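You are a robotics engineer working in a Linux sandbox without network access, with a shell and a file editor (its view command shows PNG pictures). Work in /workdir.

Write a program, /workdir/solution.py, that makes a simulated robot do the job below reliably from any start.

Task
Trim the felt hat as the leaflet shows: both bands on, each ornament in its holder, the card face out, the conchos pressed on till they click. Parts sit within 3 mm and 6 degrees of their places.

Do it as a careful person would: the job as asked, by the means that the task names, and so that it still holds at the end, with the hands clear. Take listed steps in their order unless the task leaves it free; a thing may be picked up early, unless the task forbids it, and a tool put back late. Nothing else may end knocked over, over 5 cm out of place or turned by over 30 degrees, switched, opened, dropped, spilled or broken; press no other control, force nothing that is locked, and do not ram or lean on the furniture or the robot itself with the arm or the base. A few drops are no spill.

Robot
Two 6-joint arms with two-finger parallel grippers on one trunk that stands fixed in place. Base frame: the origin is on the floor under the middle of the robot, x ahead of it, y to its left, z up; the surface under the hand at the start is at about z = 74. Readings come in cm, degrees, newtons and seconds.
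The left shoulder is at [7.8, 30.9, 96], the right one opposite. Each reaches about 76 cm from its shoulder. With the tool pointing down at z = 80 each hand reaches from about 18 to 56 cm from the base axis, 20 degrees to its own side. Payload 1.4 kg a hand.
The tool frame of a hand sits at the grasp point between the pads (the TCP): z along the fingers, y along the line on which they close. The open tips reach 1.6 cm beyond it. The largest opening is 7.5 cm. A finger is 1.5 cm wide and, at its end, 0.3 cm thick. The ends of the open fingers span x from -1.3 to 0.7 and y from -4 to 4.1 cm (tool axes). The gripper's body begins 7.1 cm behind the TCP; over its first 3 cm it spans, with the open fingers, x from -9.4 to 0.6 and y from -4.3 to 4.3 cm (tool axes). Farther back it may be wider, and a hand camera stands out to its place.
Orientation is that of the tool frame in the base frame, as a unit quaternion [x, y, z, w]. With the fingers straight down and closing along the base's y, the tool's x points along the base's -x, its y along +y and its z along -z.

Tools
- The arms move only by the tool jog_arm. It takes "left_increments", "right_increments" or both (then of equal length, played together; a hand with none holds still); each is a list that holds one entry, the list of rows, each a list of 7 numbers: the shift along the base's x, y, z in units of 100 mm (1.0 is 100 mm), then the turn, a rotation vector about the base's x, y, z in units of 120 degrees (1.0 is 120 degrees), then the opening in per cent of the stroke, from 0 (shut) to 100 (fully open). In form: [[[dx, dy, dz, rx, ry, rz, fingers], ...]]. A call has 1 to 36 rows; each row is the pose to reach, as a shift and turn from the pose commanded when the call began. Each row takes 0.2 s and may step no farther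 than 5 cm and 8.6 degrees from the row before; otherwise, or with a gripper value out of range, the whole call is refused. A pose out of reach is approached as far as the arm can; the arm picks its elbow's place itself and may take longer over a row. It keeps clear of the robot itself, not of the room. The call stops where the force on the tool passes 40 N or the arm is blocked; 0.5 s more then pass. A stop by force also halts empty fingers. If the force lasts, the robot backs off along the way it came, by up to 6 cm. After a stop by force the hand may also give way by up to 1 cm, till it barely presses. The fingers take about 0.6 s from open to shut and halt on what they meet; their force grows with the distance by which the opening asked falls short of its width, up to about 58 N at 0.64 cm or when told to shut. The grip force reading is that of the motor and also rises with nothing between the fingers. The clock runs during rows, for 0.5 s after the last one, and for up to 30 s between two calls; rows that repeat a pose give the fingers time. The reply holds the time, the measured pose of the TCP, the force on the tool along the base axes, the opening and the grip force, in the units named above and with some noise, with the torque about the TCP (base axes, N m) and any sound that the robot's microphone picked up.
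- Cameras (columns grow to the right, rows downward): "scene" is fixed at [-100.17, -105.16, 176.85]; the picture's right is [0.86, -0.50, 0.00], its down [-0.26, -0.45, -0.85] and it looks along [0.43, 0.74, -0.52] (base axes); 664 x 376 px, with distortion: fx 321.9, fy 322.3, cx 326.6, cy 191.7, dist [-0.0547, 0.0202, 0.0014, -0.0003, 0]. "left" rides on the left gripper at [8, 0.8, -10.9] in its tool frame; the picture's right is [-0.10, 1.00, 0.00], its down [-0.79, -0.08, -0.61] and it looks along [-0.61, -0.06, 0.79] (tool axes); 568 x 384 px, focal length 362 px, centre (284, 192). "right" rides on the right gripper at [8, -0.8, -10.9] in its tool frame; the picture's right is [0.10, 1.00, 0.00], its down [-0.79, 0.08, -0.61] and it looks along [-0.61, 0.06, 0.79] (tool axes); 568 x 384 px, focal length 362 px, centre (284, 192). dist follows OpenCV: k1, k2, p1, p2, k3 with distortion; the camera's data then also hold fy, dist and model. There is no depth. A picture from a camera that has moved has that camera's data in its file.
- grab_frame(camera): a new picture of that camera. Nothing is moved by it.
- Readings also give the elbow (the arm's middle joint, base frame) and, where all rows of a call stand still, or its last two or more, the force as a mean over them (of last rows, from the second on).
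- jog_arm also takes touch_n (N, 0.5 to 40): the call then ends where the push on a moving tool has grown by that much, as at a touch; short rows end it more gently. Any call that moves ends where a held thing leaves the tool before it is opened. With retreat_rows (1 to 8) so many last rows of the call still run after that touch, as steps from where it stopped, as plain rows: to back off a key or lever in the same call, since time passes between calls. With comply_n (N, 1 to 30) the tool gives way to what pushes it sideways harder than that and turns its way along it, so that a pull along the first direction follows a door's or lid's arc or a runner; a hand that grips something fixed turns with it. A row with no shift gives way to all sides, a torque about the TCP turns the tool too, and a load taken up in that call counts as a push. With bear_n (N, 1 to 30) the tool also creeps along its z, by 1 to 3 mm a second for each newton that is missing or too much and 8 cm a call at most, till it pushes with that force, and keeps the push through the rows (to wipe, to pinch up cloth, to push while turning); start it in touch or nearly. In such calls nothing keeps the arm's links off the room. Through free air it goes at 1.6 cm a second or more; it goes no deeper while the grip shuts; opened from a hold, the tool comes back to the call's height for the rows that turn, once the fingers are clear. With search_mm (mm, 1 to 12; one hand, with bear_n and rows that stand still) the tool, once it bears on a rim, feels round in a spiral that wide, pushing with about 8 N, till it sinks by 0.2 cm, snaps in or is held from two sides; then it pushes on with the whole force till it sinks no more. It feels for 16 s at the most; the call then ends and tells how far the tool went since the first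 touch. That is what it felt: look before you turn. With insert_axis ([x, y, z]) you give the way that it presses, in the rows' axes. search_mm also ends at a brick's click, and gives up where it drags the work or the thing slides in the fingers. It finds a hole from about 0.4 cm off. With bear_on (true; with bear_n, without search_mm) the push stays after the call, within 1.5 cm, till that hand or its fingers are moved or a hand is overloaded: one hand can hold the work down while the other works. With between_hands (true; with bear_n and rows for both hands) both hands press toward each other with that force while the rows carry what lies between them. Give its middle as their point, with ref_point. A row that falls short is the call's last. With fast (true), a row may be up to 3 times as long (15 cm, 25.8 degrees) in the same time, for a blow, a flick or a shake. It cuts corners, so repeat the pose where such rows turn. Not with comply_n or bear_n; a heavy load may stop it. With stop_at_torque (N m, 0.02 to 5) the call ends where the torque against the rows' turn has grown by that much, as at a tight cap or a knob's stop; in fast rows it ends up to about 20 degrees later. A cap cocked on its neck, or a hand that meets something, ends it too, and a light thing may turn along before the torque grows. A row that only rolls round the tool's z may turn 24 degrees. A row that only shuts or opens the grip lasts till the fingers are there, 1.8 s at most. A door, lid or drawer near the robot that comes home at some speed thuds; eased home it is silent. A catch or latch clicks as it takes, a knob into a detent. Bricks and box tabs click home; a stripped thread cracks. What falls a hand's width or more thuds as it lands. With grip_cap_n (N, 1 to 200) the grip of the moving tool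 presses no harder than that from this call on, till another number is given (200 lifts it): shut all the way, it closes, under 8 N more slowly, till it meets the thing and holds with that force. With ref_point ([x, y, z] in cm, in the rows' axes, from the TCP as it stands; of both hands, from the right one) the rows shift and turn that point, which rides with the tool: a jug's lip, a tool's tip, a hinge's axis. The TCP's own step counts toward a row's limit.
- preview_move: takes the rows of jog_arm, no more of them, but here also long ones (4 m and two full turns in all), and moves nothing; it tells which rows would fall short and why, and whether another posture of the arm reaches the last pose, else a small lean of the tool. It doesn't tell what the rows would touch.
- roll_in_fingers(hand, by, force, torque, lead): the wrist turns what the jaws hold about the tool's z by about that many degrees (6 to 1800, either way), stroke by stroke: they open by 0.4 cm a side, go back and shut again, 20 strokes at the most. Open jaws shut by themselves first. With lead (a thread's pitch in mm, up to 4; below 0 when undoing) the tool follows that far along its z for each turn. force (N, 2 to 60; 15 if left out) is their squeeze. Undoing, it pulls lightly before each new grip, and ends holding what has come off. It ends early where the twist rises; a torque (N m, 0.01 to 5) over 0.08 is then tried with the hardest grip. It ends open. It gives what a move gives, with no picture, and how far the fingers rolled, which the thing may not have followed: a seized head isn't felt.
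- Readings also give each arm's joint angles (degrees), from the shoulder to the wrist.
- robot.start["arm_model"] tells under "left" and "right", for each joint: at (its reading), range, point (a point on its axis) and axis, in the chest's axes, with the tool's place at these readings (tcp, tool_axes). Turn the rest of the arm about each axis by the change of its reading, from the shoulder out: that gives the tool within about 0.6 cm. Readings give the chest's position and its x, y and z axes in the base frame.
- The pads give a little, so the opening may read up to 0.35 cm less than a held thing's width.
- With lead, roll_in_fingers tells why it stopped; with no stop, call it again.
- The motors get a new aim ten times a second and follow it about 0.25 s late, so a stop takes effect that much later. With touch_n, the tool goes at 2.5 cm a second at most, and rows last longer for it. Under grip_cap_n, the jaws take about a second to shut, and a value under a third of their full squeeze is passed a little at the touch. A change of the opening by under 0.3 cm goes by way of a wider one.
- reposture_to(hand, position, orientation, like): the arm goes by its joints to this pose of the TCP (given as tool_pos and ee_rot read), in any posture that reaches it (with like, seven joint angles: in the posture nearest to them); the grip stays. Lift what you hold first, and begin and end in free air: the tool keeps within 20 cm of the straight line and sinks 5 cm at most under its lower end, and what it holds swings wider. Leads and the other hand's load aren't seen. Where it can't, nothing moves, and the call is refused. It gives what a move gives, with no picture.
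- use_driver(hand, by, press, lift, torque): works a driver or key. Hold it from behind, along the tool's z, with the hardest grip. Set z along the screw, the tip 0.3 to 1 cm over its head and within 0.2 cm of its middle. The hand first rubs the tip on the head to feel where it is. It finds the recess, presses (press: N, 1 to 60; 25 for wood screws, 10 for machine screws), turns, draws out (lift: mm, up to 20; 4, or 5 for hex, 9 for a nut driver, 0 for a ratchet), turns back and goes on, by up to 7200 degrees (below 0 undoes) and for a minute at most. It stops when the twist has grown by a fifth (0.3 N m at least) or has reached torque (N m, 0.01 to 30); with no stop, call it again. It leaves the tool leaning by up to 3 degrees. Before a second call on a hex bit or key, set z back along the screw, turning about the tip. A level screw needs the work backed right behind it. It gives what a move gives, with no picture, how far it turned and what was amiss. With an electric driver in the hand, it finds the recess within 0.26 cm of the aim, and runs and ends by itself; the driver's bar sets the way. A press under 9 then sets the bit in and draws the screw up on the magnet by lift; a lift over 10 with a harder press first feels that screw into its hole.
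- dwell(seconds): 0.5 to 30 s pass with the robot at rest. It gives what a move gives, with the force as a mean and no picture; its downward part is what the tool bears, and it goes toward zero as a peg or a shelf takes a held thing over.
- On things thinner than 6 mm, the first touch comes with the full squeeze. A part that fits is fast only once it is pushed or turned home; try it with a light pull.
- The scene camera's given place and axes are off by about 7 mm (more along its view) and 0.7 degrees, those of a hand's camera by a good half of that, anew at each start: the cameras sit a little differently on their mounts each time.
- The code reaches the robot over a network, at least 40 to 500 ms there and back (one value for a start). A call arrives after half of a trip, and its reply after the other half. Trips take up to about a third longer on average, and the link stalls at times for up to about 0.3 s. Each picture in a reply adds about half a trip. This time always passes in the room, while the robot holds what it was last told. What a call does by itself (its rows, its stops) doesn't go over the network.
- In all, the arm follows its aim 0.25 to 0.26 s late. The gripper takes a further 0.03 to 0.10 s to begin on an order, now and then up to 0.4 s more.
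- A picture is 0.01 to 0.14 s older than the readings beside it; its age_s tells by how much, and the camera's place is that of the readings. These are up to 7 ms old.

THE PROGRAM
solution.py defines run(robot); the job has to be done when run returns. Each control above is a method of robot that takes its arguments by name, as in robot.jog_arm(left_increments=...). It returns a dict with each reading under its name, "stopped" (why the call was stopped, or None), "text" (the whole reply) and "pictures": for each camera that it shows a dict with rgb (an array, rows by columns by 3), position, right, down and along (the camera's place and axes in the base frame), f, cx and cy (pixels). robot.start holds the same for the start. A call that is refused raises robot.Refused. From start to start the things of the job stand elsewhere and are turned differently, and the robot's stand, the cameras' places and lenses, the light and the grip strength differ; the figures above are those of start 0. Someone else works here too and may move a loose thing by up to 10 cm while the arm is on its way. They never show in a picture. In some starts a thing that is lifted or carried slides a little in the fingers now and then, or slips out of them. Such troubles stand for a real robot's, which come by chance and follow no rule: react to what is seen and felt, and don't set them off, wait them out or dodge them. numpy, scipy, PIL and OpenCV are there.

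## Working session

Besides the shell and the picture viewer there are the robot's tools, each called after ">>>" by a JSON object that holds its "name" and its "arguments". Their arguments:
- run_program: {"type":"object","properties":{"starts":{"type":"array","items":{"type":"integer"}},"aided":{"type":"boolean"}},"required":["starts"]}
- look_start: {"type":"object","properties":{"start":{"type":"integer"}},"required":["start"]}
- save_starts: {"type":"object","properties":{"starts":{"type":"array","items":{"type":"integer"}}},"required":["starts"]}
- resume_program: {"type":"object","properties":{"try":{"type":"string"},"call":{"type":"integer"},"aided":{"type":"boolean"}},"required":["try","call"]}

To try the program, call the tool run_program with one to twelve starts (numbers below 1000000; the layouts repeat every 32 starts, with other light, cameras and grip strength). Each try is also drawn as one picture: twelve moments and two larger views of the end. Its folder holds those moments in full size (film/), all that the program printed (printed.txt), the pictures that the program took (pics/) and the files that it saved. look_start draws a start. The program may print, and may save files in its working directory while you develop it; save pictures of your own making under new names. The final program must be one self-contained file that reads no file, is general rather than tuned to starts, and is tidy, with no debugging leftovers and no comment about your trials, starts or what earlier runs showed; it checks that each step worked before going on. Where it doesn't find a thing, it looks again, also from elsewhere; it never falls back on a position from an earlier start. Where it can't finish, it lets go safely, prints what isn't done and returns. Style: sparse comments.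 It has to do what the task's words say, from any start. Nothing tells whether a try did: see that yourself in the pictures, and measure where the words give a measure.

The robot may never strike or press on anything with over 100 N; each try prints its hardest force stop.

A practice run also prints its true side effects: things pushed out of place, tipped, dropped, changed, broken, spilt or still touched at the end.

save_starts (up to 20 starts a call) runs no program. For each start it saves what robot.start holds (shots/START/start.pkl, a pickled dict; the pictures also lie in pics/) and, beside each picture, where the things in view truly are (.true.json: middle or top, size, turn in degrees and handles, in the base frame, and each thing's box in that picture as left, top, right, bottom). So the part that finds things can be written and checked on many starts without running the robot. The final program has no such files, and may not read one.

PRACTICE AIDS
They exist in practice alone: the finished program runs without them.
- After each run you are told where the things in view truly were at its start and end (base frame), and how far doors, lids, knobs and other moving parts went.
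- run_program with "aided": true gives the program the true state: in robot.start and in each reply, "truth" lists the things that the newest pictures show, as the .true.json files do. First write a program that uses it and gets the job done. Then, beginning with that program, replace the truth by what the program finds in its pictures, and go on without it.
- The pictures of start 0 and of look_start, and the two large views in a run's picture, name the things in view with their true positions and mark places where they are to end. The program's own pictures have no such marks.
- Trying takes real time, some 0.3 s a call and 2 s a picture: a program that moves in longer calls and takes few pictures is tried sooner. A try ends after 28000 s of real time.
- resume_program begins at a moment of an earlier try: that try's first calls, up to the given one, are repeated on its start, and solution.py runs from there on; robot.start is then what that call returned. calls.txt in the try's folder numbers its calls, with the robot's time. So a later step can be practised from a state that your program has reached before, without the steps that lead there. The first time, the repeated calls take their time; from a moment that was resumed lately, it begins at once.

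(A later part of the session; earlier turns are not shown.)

View /workdir/tmp/g0.png

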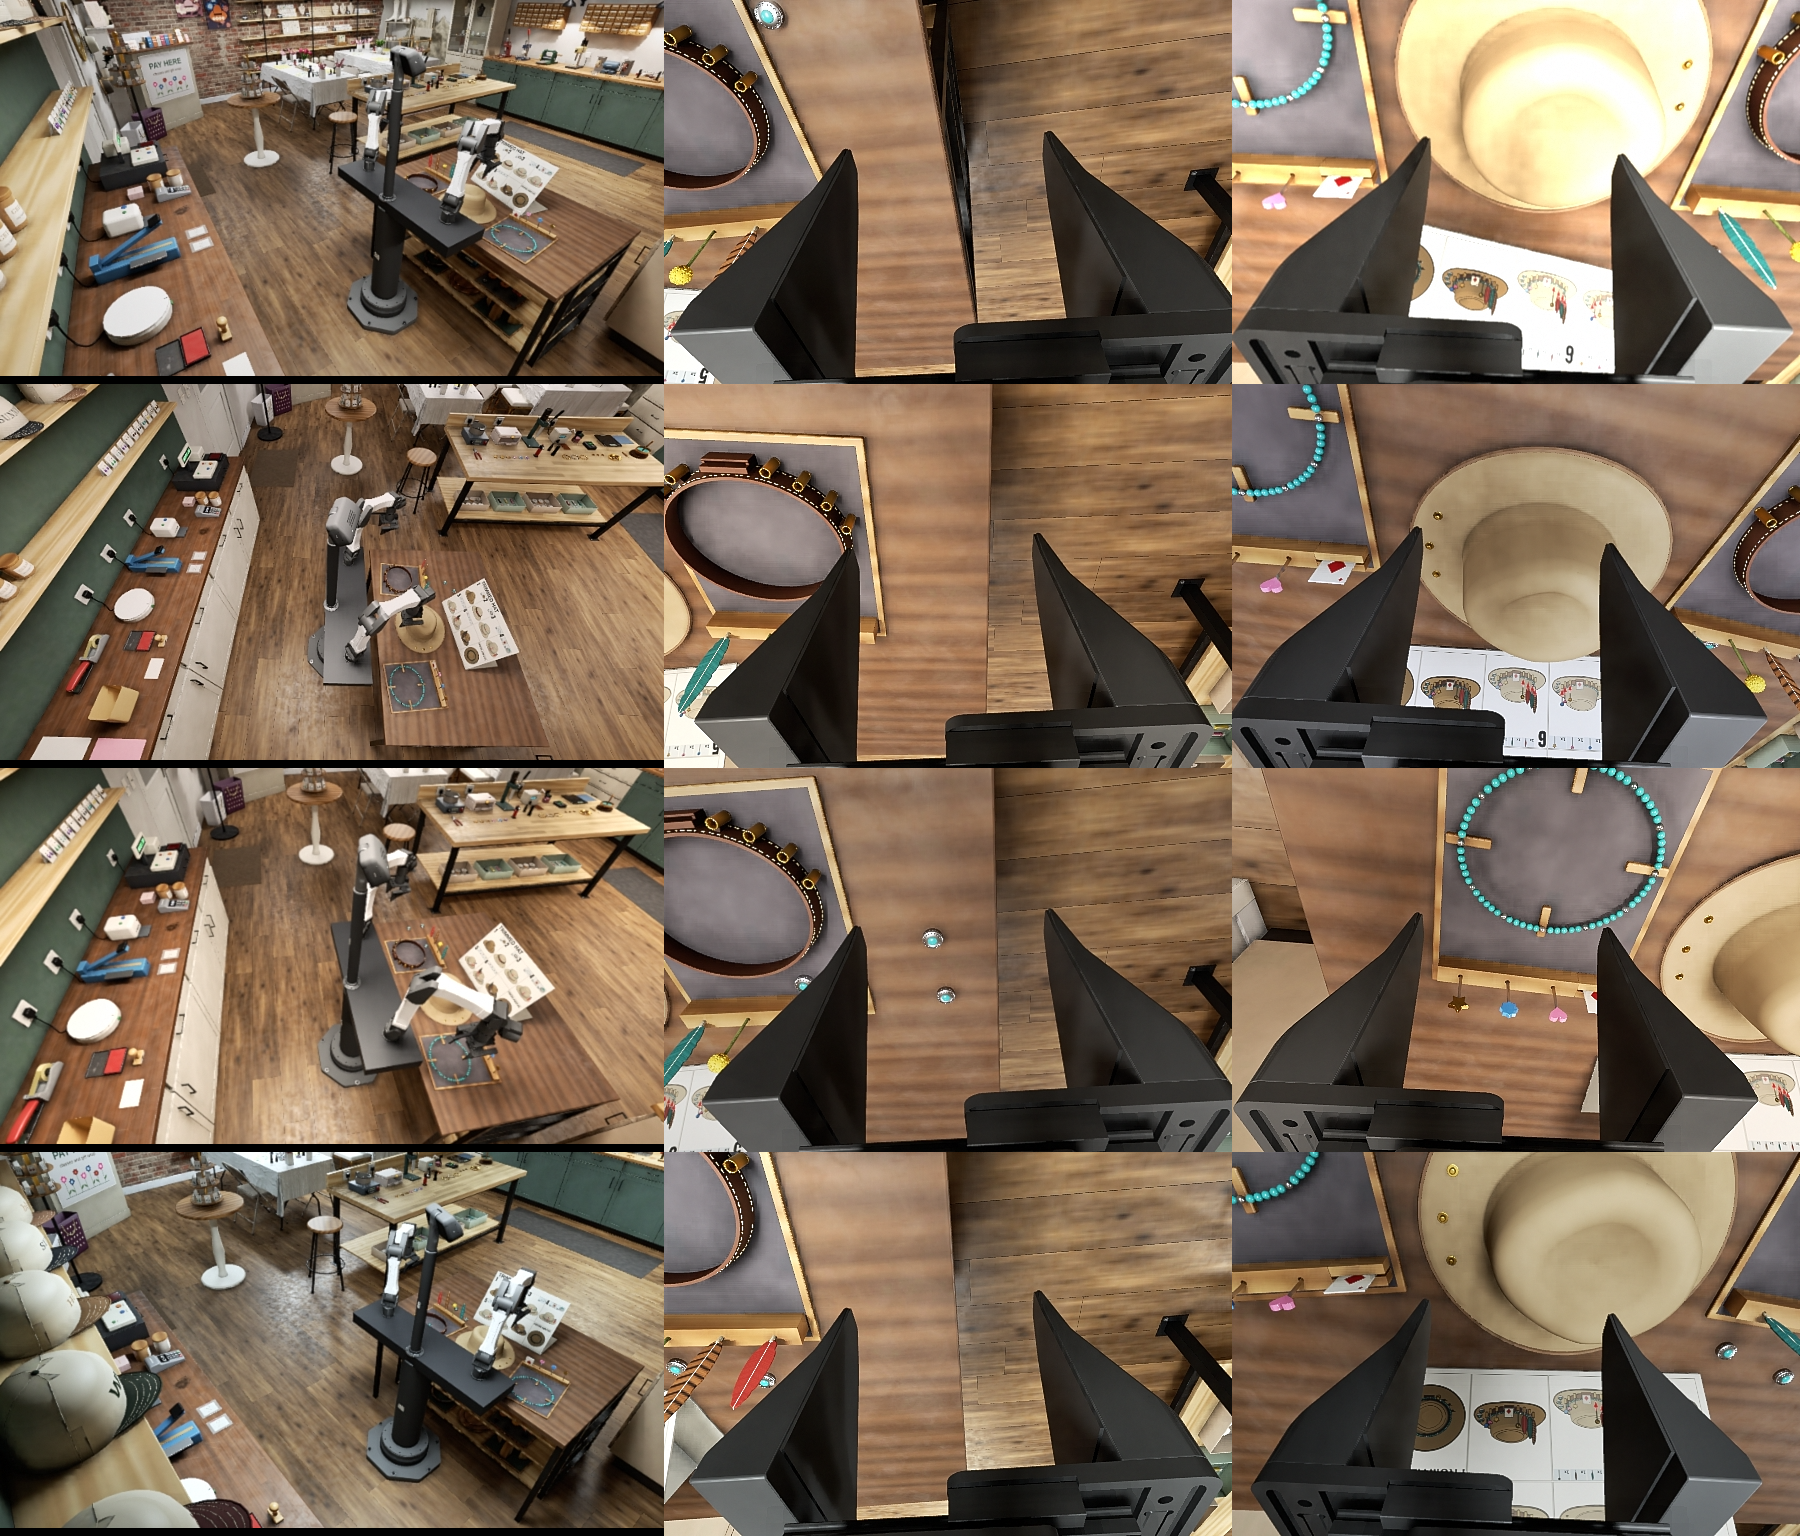

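View /workdir/tmp/g1.png

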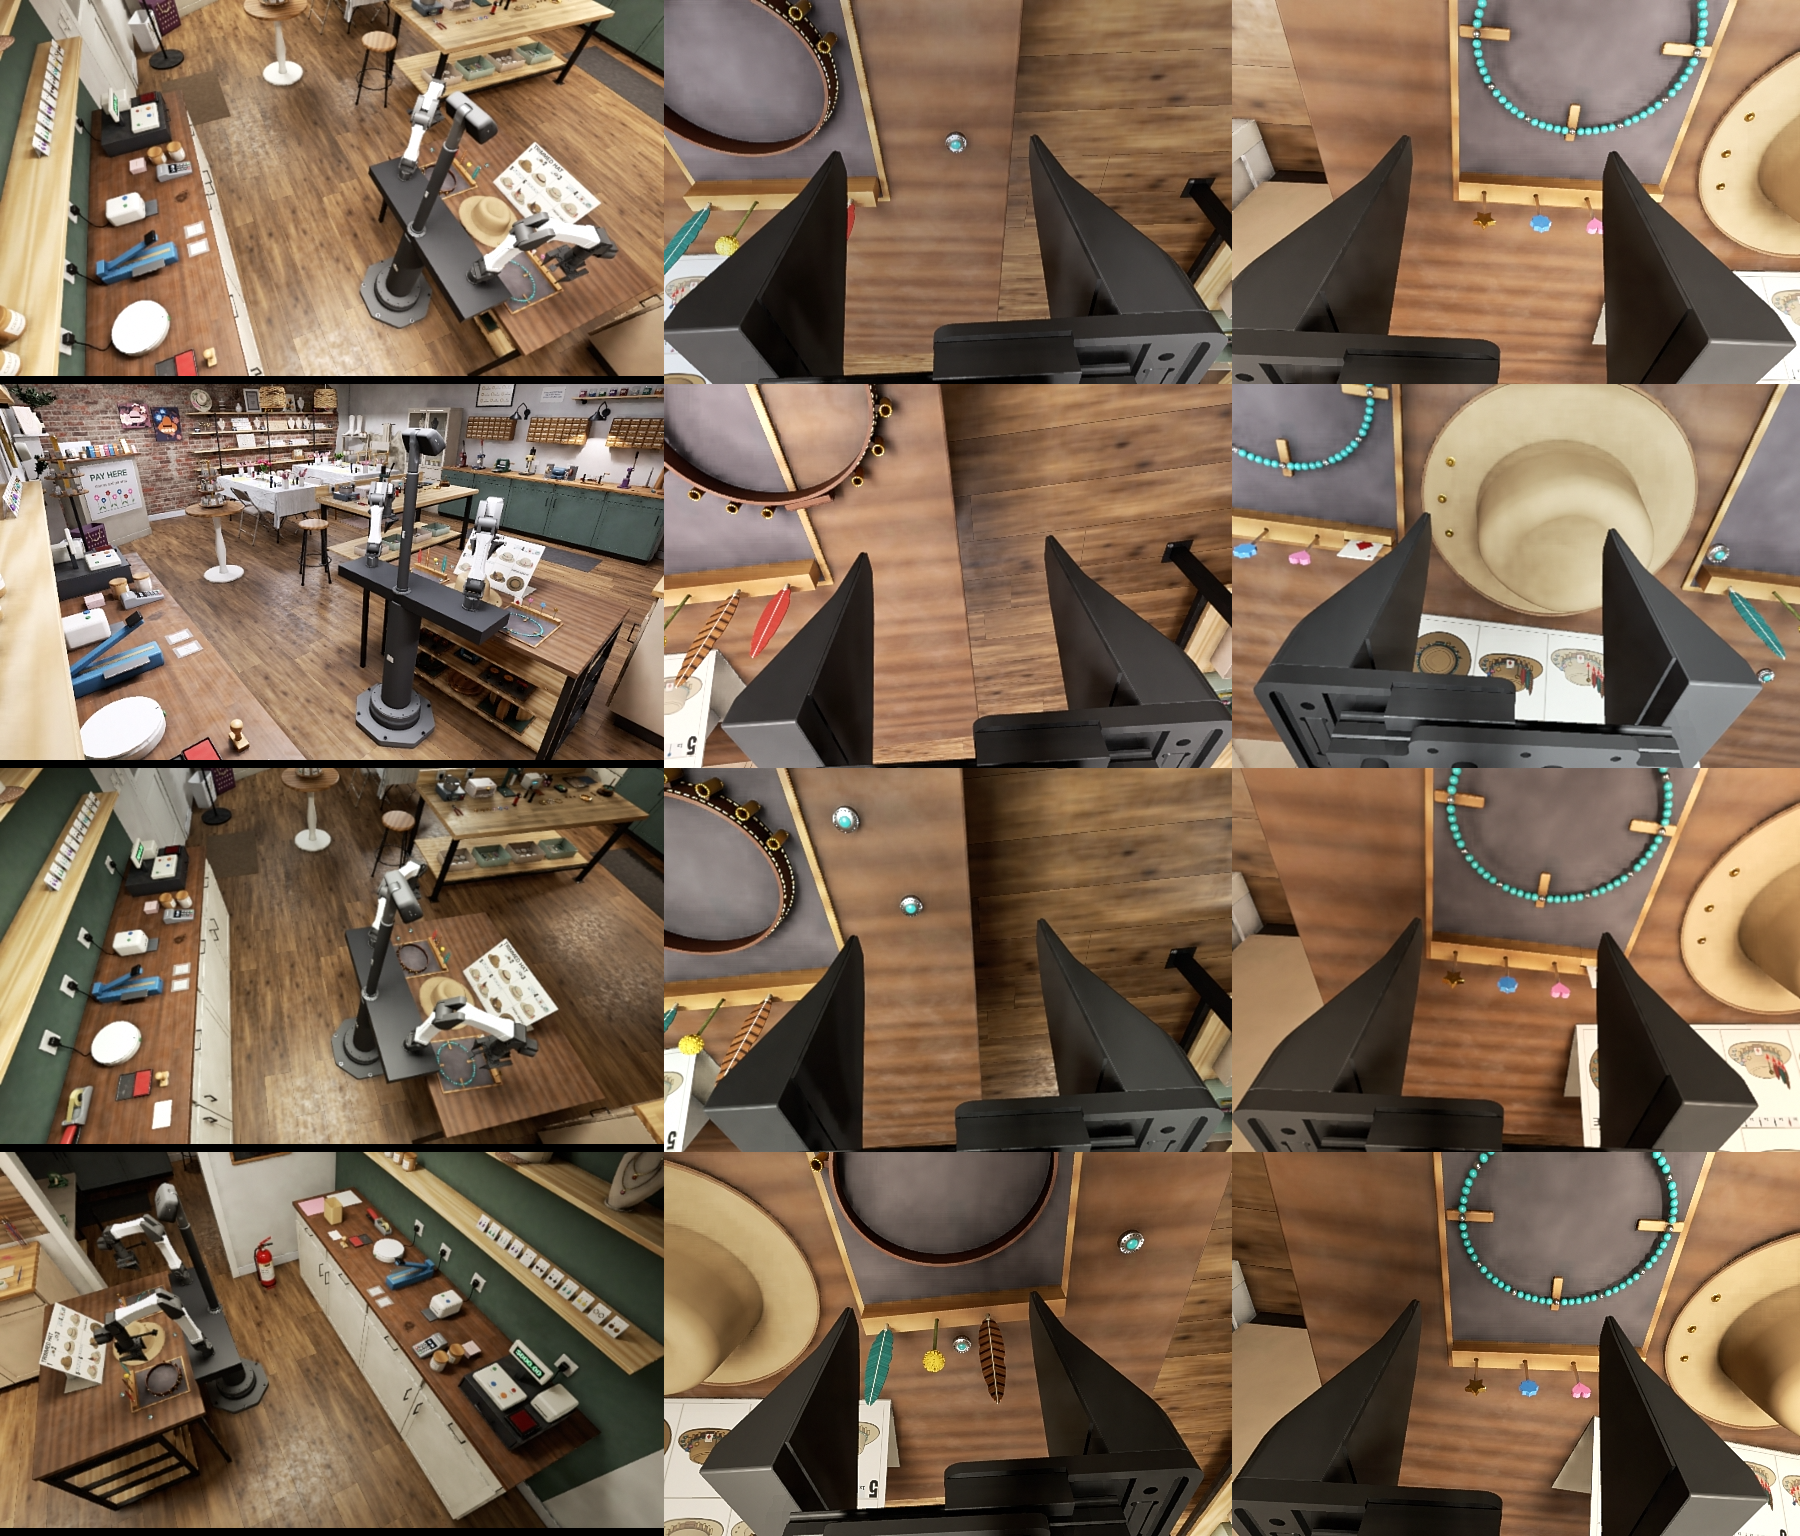

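>>> {"name": "save_starts", "arguments": {"starts": [16,17,18,19,20,21,22,23,24,25,26,27,28,29,30,31,37]}}

```text
shots/16: start.pkl, pics/000_scene.true.json, pics/000_right.true.json, pics/000_left.true.json
shots/17: start.pkl, pics/000_scene.true.json, pics/000_right.true.json, pics/000_left.true.json
shots/18: start.pkl, pics/000_scene.true.json, pics/000_right.true.json, pics/000_left.true.json
shots/19: start.pkl, pics/000_scene.true.json, pics/000_right.true.json, pics/000_left.true.json
shots/20: start.pkl, pics/000_scene.true.json, pics/000_right.true.json, pics/000_left.true.json
shots/21: start.pkl, pics/000_scene.true.json, pics/000_right.true.json, pics/000_left.true.json
shots/22: start.pkl, pics/000_scene.true.json, pics/000_right.true.json, pics/000_left.true.json
shots/23: start.pkl, pics/000_scene.true.json, pics/000_right.true.json, pics/000_left.true.json
shots/24: start.pkl, pics/000_scene.true.json, pics/000_right.true.json, pics/000_left.true.json
shots/25: start.pkl, pics/000_scene.true.json, pics/000_right.true.json, pics/000_left.true.json
shots/26: start.pkl, pics/000_scene.true.json, pics/000_right.true.json, pics/000_left.true.json
shots/27: start.pkl, pics/000_scene.true.json, pics/000_right.true.json, pics/000_left.true.json
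shots/28: start.pkl, pics/000_scene.true.json, pics/000_right.true.json, pics/000_left.true.json
shots/29: start.pkl, pics/000_scene.true.json, pics/000_right.true.json, pics/000_left.true.json
shots/30: start.pkl, pics/000_scene.true.json, pics/000_right.true.json, pics/000_left.true.json
shots/31: start.pkl, pics/000_scene.true.json, pics/000_right.true.json, pics/000_left.true.json
shots/37: start.pkl, pics/000_scene.true.json, pics/000_right.true.json, pics/000_left.true.json
```

>>> {"name": "look_start", "arguments": {"start": 11}}

```text
time: 0.0
left_tool_pos: [22.34, 50.21, 99.58]
left_ee_rot: [-0.005, 1.0, 0.006, 0.0]
left_wrist_force: [0.5, 0.3, -0.8]
left_wrist_torque: [0.01, 0.02, -0.01]
left_grip_width: 7.47
left_gripper_force: 0.1
left_joint angles: [-44.1, 3.5, 0.0, 97.4, 78.7, 90.5, -43.4]
left_elbow: [8.46, 32.29, 122.37]
right_tool_pos: [29.02, -41.57, 99.45]
right_ee_rot: [0.004, 1.0, -0.003, -0.009]
right_wrist_force: [0.5, 0.7, -0.4]
right_wrist_torque: [-0.01, 0.01, -0.01]
right_grip_width: 7.48
right_gripper_force: 0.1
right_joint angles: [-22.5, 6.4, 0.0, 94.7, 79.7, 90.7, -22.0]
right_elbow: [10.67, -31.98, 122.24]
chest position: [-0.01, -0.0, 96.02]
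chest axes: [[1.0, 0.0, 0.0], [0.0, 1.0, 0.0], [0.0, 0.0, 1.0]]
pictures: runs/003_start11/pics/000_scene.png, runs/003_start11/pics/000_right.png, runs/003_start11/pics/000_left.png
```

```bash
cd /workdir; python3 -c "
import json,glob
for s in list(range(16,32))+[37]:
    T={}
    L=[]
    for c in ['scene','left','right']:
        for t in json.load(open(f'shots/{s}/pics/000_{c}.true.json'))['things']:
            T[(t['name'],tuple(t['centre']))]=t
    print('---',s)
    for k,t in sorted(T.items()):
        if any(w in t['name'] for w in ['band','board','felt','concho','leaflet']): print('  ',t['name'],t['centre'],t['yaw'],t['tilt'])
"
python3 -c "
import cv2,numpy as np
for g,ss in enumerate([[16,17,18,19],[20,21,22,23],[24,25,26,27],[28,29,30,31]]):
    rows=[]
    for s in ss:
        ims=[cv2.imread(f'shots/{s}/pics/000_{c}.png') for c in ['scene','left','right']]
        ims=[cv2.copyMakeBorder(i,0,384-i.shape[0],0,0,cv2.BORDER_CONSTANT) for i in ims]
        rows.append(np.hstack(ims))
    cv2.imwrite(f'tmp/g{g+4}.png',np.vstack(rows))
"
```

```text
--- 16
   feather board [31.3, 27.5, 75.9] -89.0 0
   hat pick board [31.9, -36.2, 75.5] -93.0 0
   leather hat band [27.6, 27.0, 76.2] -89.0 0
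   silver concho [34.3, 45.3, 74.5] -104.0 0
   silver concho [46.5, 40.2, 75.1] -12.0 35
   silver concho [51.7, 33.6, 74.5] 13.0 0
   turquoise bead hat band [27.4, -36.0, 76.0] -93.0 0
   western felt hat [37.4, -4.5, 79.6] -90.0 0
--- 17
   feather board [36.9, 28.1, 75.9] -87.0 0
   hat pick board [37.3, -36.2, 75.5] -87.0 0
   hat trimming leaflet [70.0, -4.9, 87.3] -91.0 0
   leather hat band [33.8, 26.9, 76.2] -173.0 0
   silver concho [40.3, 41.6, 74.9] 180.0 25
   silver concho [58.5, 27.9, 74.5] -179.0 0
   turquoise bead hat band [32.8, -36.5, 76.0] -87.0 0
   western felt hat [42.5, -4.0, 79.6] -90.0 0
--- 18
   feather board [35.8, 12.0, 75.9] -90.0 0
   hat pick board [36.2, -50.5, 75.5] -88.0 0
   leather hat band [32.1, 11.6, 76.2] -90.0 0
   silver concho [46.4, 29.1, 74.5] 93.0 0
   silver concho [54.3, 0.0, 74.5] 23.0 0
   silver concho [55.7, 7.2, 74.5] -155.0 0
   turquoise bead hat band [31.7, -50.7, 76.0] -88.0 0
   western felt hat [40.9, -19.5, 79.6] -89.0 0
--- 19
   feather board [37.3, 21.8, 75.9] -92.0 0
   hat pick board [36.0, -39.7, 75.5] -88.0 0
   leather hat band [33.6, 21.5, 76.2] -92.0 0
   silver concho [33.2, 41.4, 74.5] -112.0 0
   silver concho [34.2, 26.6, 75.3] -92.0 0
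   silver concho [62.1, 28.7, 74.5] -16.0 0
   turquoise bead hat band [31.5, -39.9, 76.0] -88.0 0
   western felt hat [42.5, -9.0, 79.6] -90.0 0
--- 20
   feather board [42.5, 13.0, 75.9] -90.0 0
   hat pick board [42.5, -51.0, 75.5] -90.0 0
   leather hat band [38.8, 12.6, 76.2] -90.0 0
   silver concho [35.7, 26.8, 74.5] -116.0 0
   silver concho [50.4, -2.5, 74.5] -4.0 0
   silver concho [62.4, -1.4, 74.5] -73.0 0
   turquoise bead hat band [38.0, -51.0, 76.0] -90.0 0
   western felt hat [43.2, -21.2, 79.6] -4.0 0
--- 21
   feather board [41.0, 22.4, 75.9] -90.0 0
   hat pick board [42.9, -38.6, 75.5] -93.0 0
   leather hat band [37.2, 22.0, 76.2] -90.0 0
   silver concho [52.1, 39.4, 74.5] -144.0 0
   turquoise bead hat band [38.4, -38.3, 76.0] -93.0 0
   western felt hat [45.4, -8.4, 79.6] 178.0 0
--- 22
   feather board [41.7, 18.1, 75.9] -86.0 0
   hat pick board [43.1, -45.4, 75.5] -88.0 0
   leather hat band [38.0, 17.5, 76.2] -86.0 0
   turquoise bead hat band [38.6, -45.6, 76.0] -88.0 0
   western felt hat [47.5, -14.0, 79.6] -90.0 0
--- 23
   feather board [37.5, 18.0, 75.9] -90.0 0
   hat pick board [35.8, -46.4, 75.5] -82.0 0
   leather hat band [31.4, 17.9, 76.2] 93.0 0
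   silver concho [45.0, 35.8, 74.5] 52.0 0
   silver concho [50.2, 35.1, 74.5] 111.0 0
   turquoise bead hat band [31.3, -47.0, 76.0] -82.0 0
   western felt hat [41.9, -13.1, 79.6] -88.0 0
--- 24
   feather board [40.7, 14.8, 75.9] -93.0 0
   hat pick board [40.9, -50.3, 75.5] -87.0 0
   leather hat band [37.0, 14.6, 76.2] -93.0 0
   turquoise bead hat band [36.4, -50.5, 76.0] -87.0 0
   western felt hat [47.1, -18.0, 79.6] -93.0 0
--- 25
   feather board [41.5, 20.6, 75.9] -91.0 0
   hat pick board [42.8, -45.5, 75.5] -94.0 0
   leather hat band [37.8, 20.3, 76.2] -91.0 0
   silver concho [29.0, -6.6, 74.5] -119.0 0
   turquoise bead hat band [38.3, -45.2, 76.0] -94.0 0
   western felt hat [47.6, -13.1, 79.6] -90.0 0
--- 26
   feather board [40.8, 17.1, 75.9] -90.0 0
   hat pick board [41.5, -46.0, 75.5] -85.0 0
   leather hat band [37.1, 16.7, 76.2] -90.0 0
   silver concho [45.8, 34.7, 74.5] -10.0 0
   silver concho [50.9, 34.7, 74.5] -110.0 0
   turquoise bead hat band [37.0, -46.4, 76.0] -85.0 0
   western felt hat [47.5, -14.0, 79.6] -90.0 0
--- 27
   feather board [36.7, 15.2, 75.9] -82.0 0
   hat pick board [37.1, -50.8, 75.5] -83.0 0
   leather hat band [33.1, 14.3, 76.2] -82.0 0
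   silver concho [52.8, 6.1, 75.3] -83.0 0
   silver concho [63.3, 15.3, 74.5] 103.0 0
   turquoise bead hat band [32.6, -51.3, 76.0] -83.0 0
   western felt hat [42.5, -19.0, 79.6] -90.0 0
--- 28
   feather board [30.8, 17.1, 75.9] -90.0 0
   hat pick board [33.0, -45.7, 75.5] -85.0 0
   leather hat band [27.1, 16.7, 76.2] -90.0 0
   silver concho [41.4, 37.1, 74.5] 90.0 0
   silver concho [64.6, 12.5, 74.5] -143.0 0
   turquoise bead hat band [28.5, -46.1, 76.0] -85.0 0
   western felt hat [37.5, -14.0, 79.6] -90.0 0
--- 29
   feather board [31.5, 32.6, 75.9] -94.0 0
   hat pick board [29.9, -30.0, 75.5] -88.0 0
   leather hat band [27.8, 32.5, 76.2] -94.0 0
   silver concho [54.2, 27.9, 74.5] -107.0 0
   silver concho [55.0, 32.7, 74.5] 75.0 0
   turquoise bead hat band [25.4, -30.1, 76.0] -88.0 0
   western felt hat [38.9, 1.1, 79.6] -91.0 0
--- 30
   feather board [37.5, 23.0, 75.9] -90.0 0
   hat pick board [35.0, -41.5, 75.5] -88.0 0
   leather hat band [33.8, 22.6, 76.2] -90.0 0
   silver concho [38.0, 43.1, 74.5] 177.0 0
   silver concho [45.1, 39.9, 74.5] 19.0 0
   turquoise bead hat band [30.5, -41.7, 76.0] -88.0 0
   western felt hat [44.1, -9.6, 79.6] -87.0 0
--- 31
   feather board [31.0, 26.0, 75.9] -97.0 0
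   hat pick board [32.9, -40.0, 75.5] -89.0 0
   leather hat band [27.3, 26.0, 76.2] -97.0 0
   silver concho [37.9, 16.8, 75.3] 85.0 0
   silver concho [39.5, 11.5, 75.0] 8.0 27
   silver concho [41.3, 37.7, 75.1] -171.0 37
   turquoise bead hat band [28.4, -40.1, 76.0] -89.0 0
   western felt hat [35.6, -8.9, 79.6] -89.0 0
--- 37
   feather board [31.5, 25.6, 75.9] -96.0 0
   hat pick board [30.9, -40.7, 75.5] -96.0 0
   leather hat band [27.8, 25.6, 76.2] -96.0 0
   silver concho [28.3, 25.7, 75.3] -96.0 0
   silver concho [56.8, 31.0, 74.5] 96.0 0
   turquoise bead hat band [26.4, -40.2, 76.0] -96.0 0
   western felt hat [37.8, -7.5, 79.6] -87.0 0
```

View /workdir/tmp/g2.png

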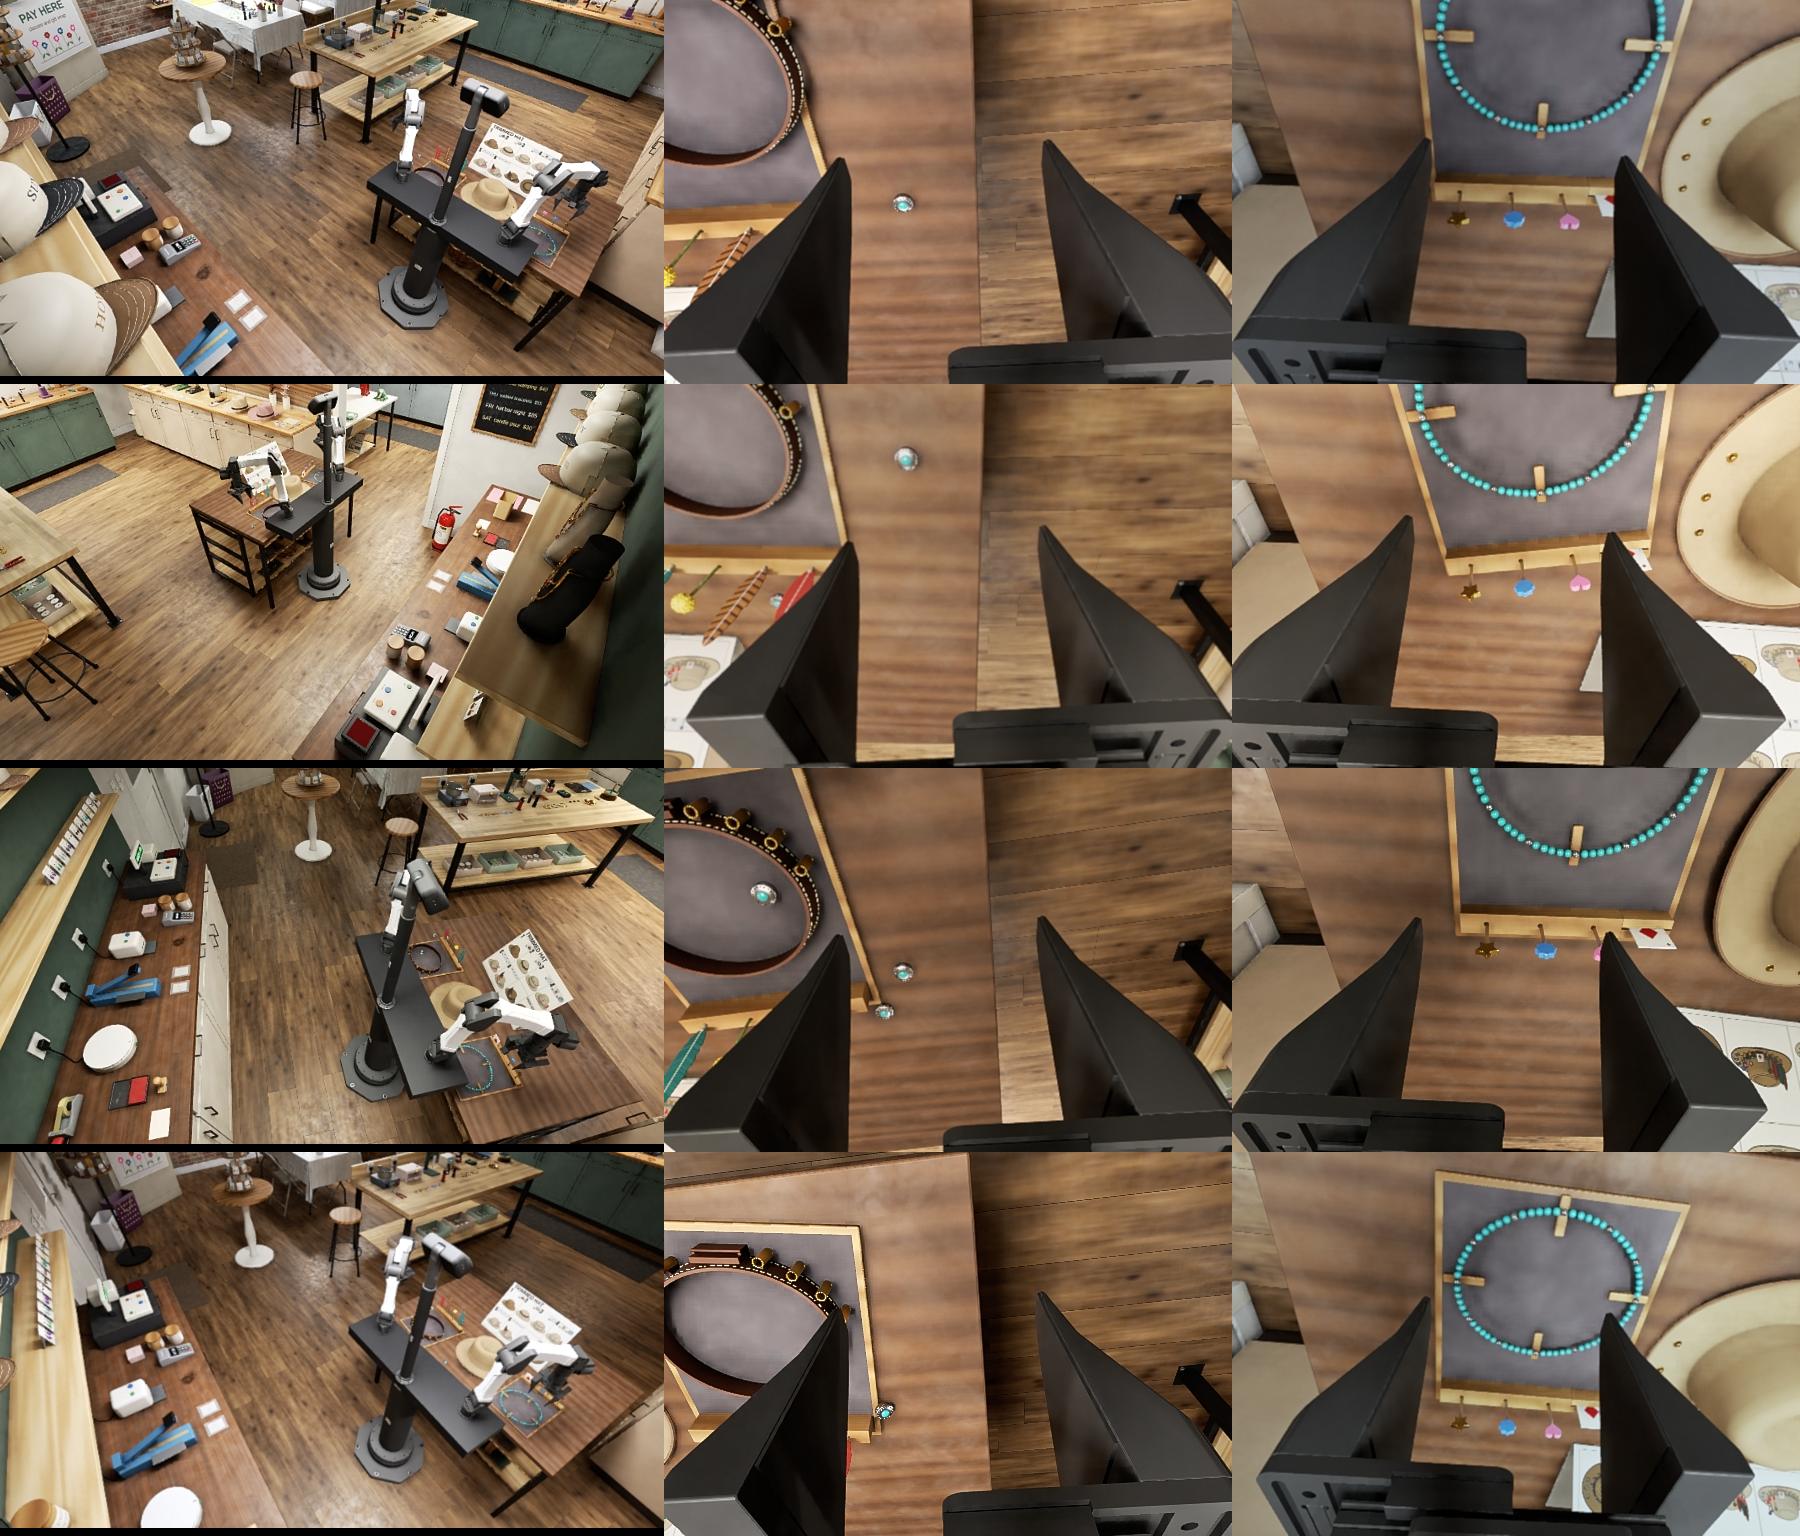

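```bash
cd /workdir; cat > solution.py <<'EOF'
import numpy as np, pickle, cv2, time
from scipy.spatial.transform import Rotation as Rot
DOWN = Rot.from_quat([0,1,0,0])
class A:
    def __init__(s, robot):
        s.r=robot; s.last=robot.start
        s.cmd={h:[np.array(robot.start[h+'_tool_pos']), Rot.from_quat(robot.start[h+'_ee_rot'])] for h in ('left','right')}
        s.n=0; s.log=[]
    def go(s,h,p,R,g=100,**kw):
        p=np.array(p,float); p0,R0=s.cmd[h]
        rv=(R*R0.inv()).as_rotvec(); d=p-p0
        n=int(max(1,np.ceil(np.linalg.norm(d)/3),np.ceil(np.degrees(np.linalg.norm(rv))/7)))
        rows=[list(d*k/n/10)+list(np.degrees(rv)*k/n/120)+[g] for k in range(1,n+1)]
        rows+= [rows[-1]]*2
        t=time.time()
        s.last=s.r.jog_arm(**{h+'_increments':[rows]},**kw)
        s.cmd[h]=[p,R]
        print('go',h,p.round(1),'->',s.last[h+'_tool_pos'],np.degrees((Rot.from_quat(s.last[h+'_ee_rot'])*R.inv()).as_rotvec()).round(1),s.last[h+'_joint angles'],s.last['stopped'],list(s.last.get('pictures',{})),round(time.time()-t,2))
        if s.n==0: print(s.last['text'])
    def shot(s,h):
        t=time.time()
        r=s.r.grab_frame(camera=h)
        if s.n==0: print(r['text'], r.keys())
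        s.log.append((dict(s.last),r)); s.n+=1
        print('shot',round(time.time()-t,2))
def run(robot):
    a=A(robot)
    ry=lambda d: Rot.from_euler('y',d,degrees=True)
    rz=lambda d: Rot.from_euler('z',d,degrees=True)
    a.go('right',[42,-14,108],ry(-35)*DOWN); a.shot('right')
    for y in (-27,-14,-1):
        a.go('right',[55,y,108],ry(-35)*DOWN); a.shot('right')
    for y in (-1,-10,-19,-28):
        a.go('right',[55,y,100],ry(-35)*DOWN); a.shot('right')
    a.go('right',[40,-14,104],ry(-10)*DOWN); a.shot('right')
    a.go('right',[36,-14,100],DOWN); a.shot('right')
    a.go('right',[30,-44,90],DOWN); a.shot('right')
    a.go('right',[38,-44,86],ry(-30)*DOWN); a.shot('right')
    a.go('left',[30,18,95],DOWN); a.shot('left')
    a.go('left',[20,18,85],DOWN); a.shot('left')
    a.go('left',[34,18,93],ry(-30)*DOWN); a.shot('left')
    pickle.dump(a.log,open('log.pkl','wb'))
EOF
```

```text
(no output)
```

>>> {"name": "run_program", "arguments": {"starts": [3], "aided": true}}

```text
start 3: the program ran to its end; ended at 36 s after 30 calls; force stops 0; side effects: none; picture: runs/004_start3/film.png
truly, at the start (base frame, cm): western felt hat middle [36.2, -14.2, 79.6], turned -90.0 degrees; leather hat band middle [27.2, 17.4, 76.2], turned -95.0 degrees; turquoise bead hat band middle [27.5, -47.3, 76.0], turned -81.0 degrees; barred pheasant feather middle [42.8, 19.3, 82.6], turned -95.0 degrees; teal feather middle [42.1, 7.7, 82.0], turned -95.0 degrees; red feather middle [43.3, 25.1, 81.4], turned -95.0 degrees; dried button flower middle [42.4, 13.5, 80.3], turned -95.0 degrees; heart hat pick middle [43.3, -41.7, 78.5], turned -81.0 degrees; daisy hat pick middle [44.2, -47.4, 78.6], turned -81.0 degrees; small playing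 card middle [42.1, -36.2, 77.8], turned -81.0 degrees; silver concho middle [53.3, 19.1, 74.5], turned 161.0 degrees; silver concho middle [49.7, 8.8, 74.5], turned 60.0 degrees; hat pick board middle [32.0, -46.6, 75.5], turned -81.0 degrees; hat trimming leaflet middle [64.5, -13.6, 87.3], turned -87.0 degrees; feather board middle [31.0, 17.5, 75.9], turned -95.0 degrees
truly, at the end (base frame, cm): western felt hat middle [36.2, -14.2, 79.6], turned -90.0 degrees; leather hat band middle [27.2, 17.4, 76.2], turned -95.0 degrees; turquoise bead hat band middle [27.5, -47.3, 76.0], turned -81.0 degrees; barred pheasant feather middle [42.8, 19.3, 82.6], turned -95.0 degrees; teal feather middle [42.1, 7.7, 82.0], turned -95.0 degrees; red feather middle [43.3, 25.1, 81.4], turned -95.0 degrees; dried button flower middle [42.4, 13.5, 80.3], turned -95.0 degrees; star hat pick middle [45.1, -53.2, 78.7], turned -81.0 degrees; heart hat pick middle [43.3, -41.7, 78.5], turned -81.0 degrees; daisy hat pick middle [44.2, -47.4, 78.6], turned -81.0 degrees; small playing card middle [42.1, -36.2, 77.8], turned -81.0 degrees; silver concho middle [49.7, 8.8, 74.5], turned 60.0 degrees; hat pick board middle [32.0, -46.6, 75.5], turned -81.0 degrees; feather board middle [31.0, 17.5, 75.9], turned -95.0 degrees; hat trimming leaflet middle [64.5, -13.6, 87.3], turned -87.0 degrees
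, 94.6, 79.5, 90.5, -27.5]
left_elbow: [10.7, 32.28, 122.34]
right_tool_pos: [41.71, -14.19, 106.56]
right_ee_rot: [-0.006, 0.961, -0.01, 0.277]
right_wrist_force: [0.7, 0.5, -2.8]
right_mean force: [1.0, -0.47, -2.13]
right_wrist_torque: [-0.02, 0.09, 0.08]
right_grip_width: 7.49
right_gripper_force: 0.1
right_joint angles: [27.8, 10.8, 0.0, 75.6, 64.9, 105.2, 23.1]
right_elbow: [12.11, -26.92, 121.73]
right joints allow a turn about the tool's z of: [90.0, -150.0]
chest position: [0.0, 0.01, 96.0]
chest axes: [[1.0, 0.0, 0.0], [0.0, 1.0, 0.0], [0.0, 0.0, 1.0]]
taken dict_keys(['stopped', 'text', 'taken', 'truth', 'pictures'])
shot 3.63
go right [ 55. -27. 108.] -> [54.92, -27.02, 108.39] [-0.3 -0.9 -0.6] [4.2, 33.6, 0.0, 40.6, 70.1, 93.0, 3.7] None [] 3.52
shot 2.61
go right [ 55. -14. 108.] -> [54.96, -17.32, 108.19] [ 0.3 -0.7  1.2] [16.2, 44.1, 0.0, 22.1, 78.9, 98.5, 12.5] None [] 2.15
shot 1.61
go right [ 55.  -1. 108.] -> [54.74, -16.88, 108.61] [ 0.3 -1.3  0.5] [17.0, 44.7, 0.0, 19.8, 80.3, 99.4, 13.6] None [] 1.48
shot 1.46
go right [ 55.  -1. 100.] -> [54.99, -16.75, 98.84] [-0.5  1.5  0.3] [17.1, 33.5, 0.0, 62.6, 51.7, 99.5, 13.8] None [] 2.54
shot 1.57
go right [ 55. -10. 100.] -> [54.88, -25.72, 98.76] [-0.5  1.6 -0.8] [5.9, 28.1, 0.0, 71.2, 47.5, 94.1, 5.3] None [] 2.65
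shot 1.5
go right [ 55. -19. 100.] -> [54.68, -34.76, 98.75] [-0.2  1.6 -0.8] [-6.1, 27.5, 0.0, 72.1, 47.1, 87.3, -4.6] None [] 2.64
shot 1.57
go right [ 55. -28. 100.] -> [54.57, -43.81, 100.1] [-0.5 -0.7 -1. ] [-17.7, 30.3, 0.0, 65.7, 49.3, 80.7, -14.0] None [] 2.5
shot 2.24
go right [ 40. -14. 104.] -> [40.35, -29.59, 103.41] [ 0.3 -0.1  0.5] [0.5, 18.0, 0.0, 70.2, 81.7, 89.7, 0.1] None [] 3.69
shot 1.45
go right [ 36. -14. 100.] -> [35.95, -29.64, 99.43] [0.2 0.9 0.2] [0.5, 16.7, 0.0, 82.3, 81.9, 89.8, 0.4] None [] 2.29
shot 1.48
go right [ 30. -44.  90.] -> [29.46, -59.34, 89.96] [-0.5  0.3 -0.5] [-46.3, 31.1, 0.0, 83.2, 65.6, 90.5, -45.8] None [] 5.23
shot 1.96
go right [ 38. -44.  86.] -> [37.58, -59.4, 84.77] [0.7 1.8 0.5] [-47.1, 29.6, 0.0, 98.7, 32.2, 69.1, -43.8] None [] 4.76
shot 1.7
go left [30. 18. 95.] -> [29.41, 18.26, 95.03] [ 0.   0.9 -0.6] [22.8, 7.7, 0.0, 103.3, 69.9, 89.7, 22.2] None [] 5.1
shot 2.12
go left [20. 18. 85.] -> [19.87, 18.08, 85.02] [ 0.3  1.3 -0.3] [32.8, -2.3, 0.0, 138.2, 45.3, 89.5, 32.5] None [] 35.0
shot 4.69
go left [34. 18. 93.] -> [33.06, 18.04, 92.12] [ 0.1  2.2 -0.1] [27.3, -7.2, 0.0, 126.1, 36.2, 102.4, 24.4] None [] 2.8
shot 2.17
```

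```bash
cd /workdir; ls runs/004_start3 runs/004_start3/pics; head -30 runs/004_start3/printed.txt; cat runs/004_start3/calls.txt | head -8 | cut -c1-300; cat > sheet.py <<'EOF'
import sys,cv2,numpy as np
out=sys.argv[1]; cols=int(sys.argv[2]); sc=float(sys.argv[3]); fs=sys.argv[4:]
ims=[]
for f in fs:
    i=cv2.imread(f)
    i=cv2.resize(i,None,fx=sc,fy=sc,interpolation=cv2.INTER_CUBIC if sc>1 else cv2.INTER_AREA)
    cv2.putText(i,f.split('/')[-1][:-4],(3,14),cv2.FONT_HERSHEY_SIMPLEX,0.5,(0,255,0),1)
    ims.append(i)
H=max(i.shape[0] for i in ims); W=max(i.shape[1] for i in ims)
ims=[cv2.copyMakeBorder(i,0,H-i.shape[0],0,W-i.shape[1],cv2.BORDER_CONSTANT) for i in ims]
while len(ims)%cols: ims.append(np.zeros_like(ims[0]))
cv2.imwrite(out,np.vstack([np.hstack(ims[k:k+cols]) for k in range(0,len(ims),cols)]))
EOF
python3 sheet.py tmp/a.png 3 1 $(ls runs/004_start3/pics/*.png | grep -v 000_)
```

```text
runs/004_start3:
calls.txt
film
film.png
log.pkl
pics
printed.txt
solution.py

runs/004_start3/pics:
000_left.json
000_left.png
000_right.json
000_right.png
000_scene.json
000_scene.png
002_right.json
002_right.png
005_right.json
005_right.png
007_right.json
007_right.png
009_right.json
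009_right.png
011_right.json
011_right.png
014_right.json
014_right.png
016_right.json
016_right.png
019_right.json
019_right.png
021_right.json
021_right.png
023_right.json
023_right.png
026_right.json
026_right.png
028_right.json
028_right.png
031_left.json
031_left.png
033_left.json
033_left.png
035_left.json
035_left.png
go right [ 42. -14. 108.] -> [41.71, -14.19, 106.56] [-1.3  2.8  0.3] [27.8, 10.8, 0.0, 75.6, 64.9, 105.2, 23.1] None [] 2.91
time: 2.3
left_tool_pos: [27.93, 44.2, 99.44]
left_ee_rot: [-0.006, 1.0, 0.002, -0.007]
left_wrist_force: [-0.9, 0.2, 0.7]
left_mean force: [-0.03, -0.16, -0.13]
left_wrist_torque: [0.02, -0.03, -0.04]
left_grip_width: 7.51
left_gripper_force: 0.0
left_joint angles: [-28.1, 6.5, 0.0, 94.6, 79.5, 90.5, -27.5]
left_elbow: [10.7, 32.28, 122.34]
right_tool_pos: [41.71, -14.19, 106.56]
right_ee_rot: [-0.006, 0.961, -0.01, 0.277]
right_wrist_force: [0.7, 0.5, -2.8]
right_mean force: [1.0, -0.47, -2.13]
right_wrist_torque: [-0.02, 0.09, 0.08]
right_grip_width: 7.49
right_gripper_force: 0.1
right_joint angles: [27.8, 10.8, 0.0, 75.6, 64.9, 105.2, 23.1]
right_elbow: [12.11, -26.92, 121.73]
right joints allow a turn about the tool's z of: [90.0, -150.0]
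chest position: [0.0, 0.01, 96.0]
chest axes: [[1.0, 0.0, 0.0], [0.0, 1.0, 0.0], [0.0, 0.0, 1.0]]
taken dict_keys(['stopped', 'text', 'taken', 'truth', 'pictures'])
shot 3.63
go right [ 55. -27. 108.] -> [54.92, -27.02, 108.39] [-0.3 -0.9 -0.6] [4.2, 33.6, 0.0, 40.6, 70.1, 93.0, 3.7] None [] 3.52
shot 2.61
go right [ 55. -14. 108.] -> [54.96, -17.32, 108.19] [ 0.3 -0.7  1.2] [16.2, 44.1, 0.0, 22.1, 78.9, 98.5, 12.5] None [] 2.15
shot 1.61
go right [ 55.  -1. 108.] -> [54.74, -16.88, 108.61] [ 0.3 -1.3  0.5] [17.0, 44.7, 0.0, 19.8, 80.3, 99.4, 13.6] None [] 1.48
1 2.3 s jog_arm
2 2.5 s grab_frame
3 5.2 s jog_arm
4 5.4 s grab_frame
5 7.0 s jog_arm
6 7.2 s grab_frame
7 8.2 s jog_arm
8 8.4 s grab_frame
```

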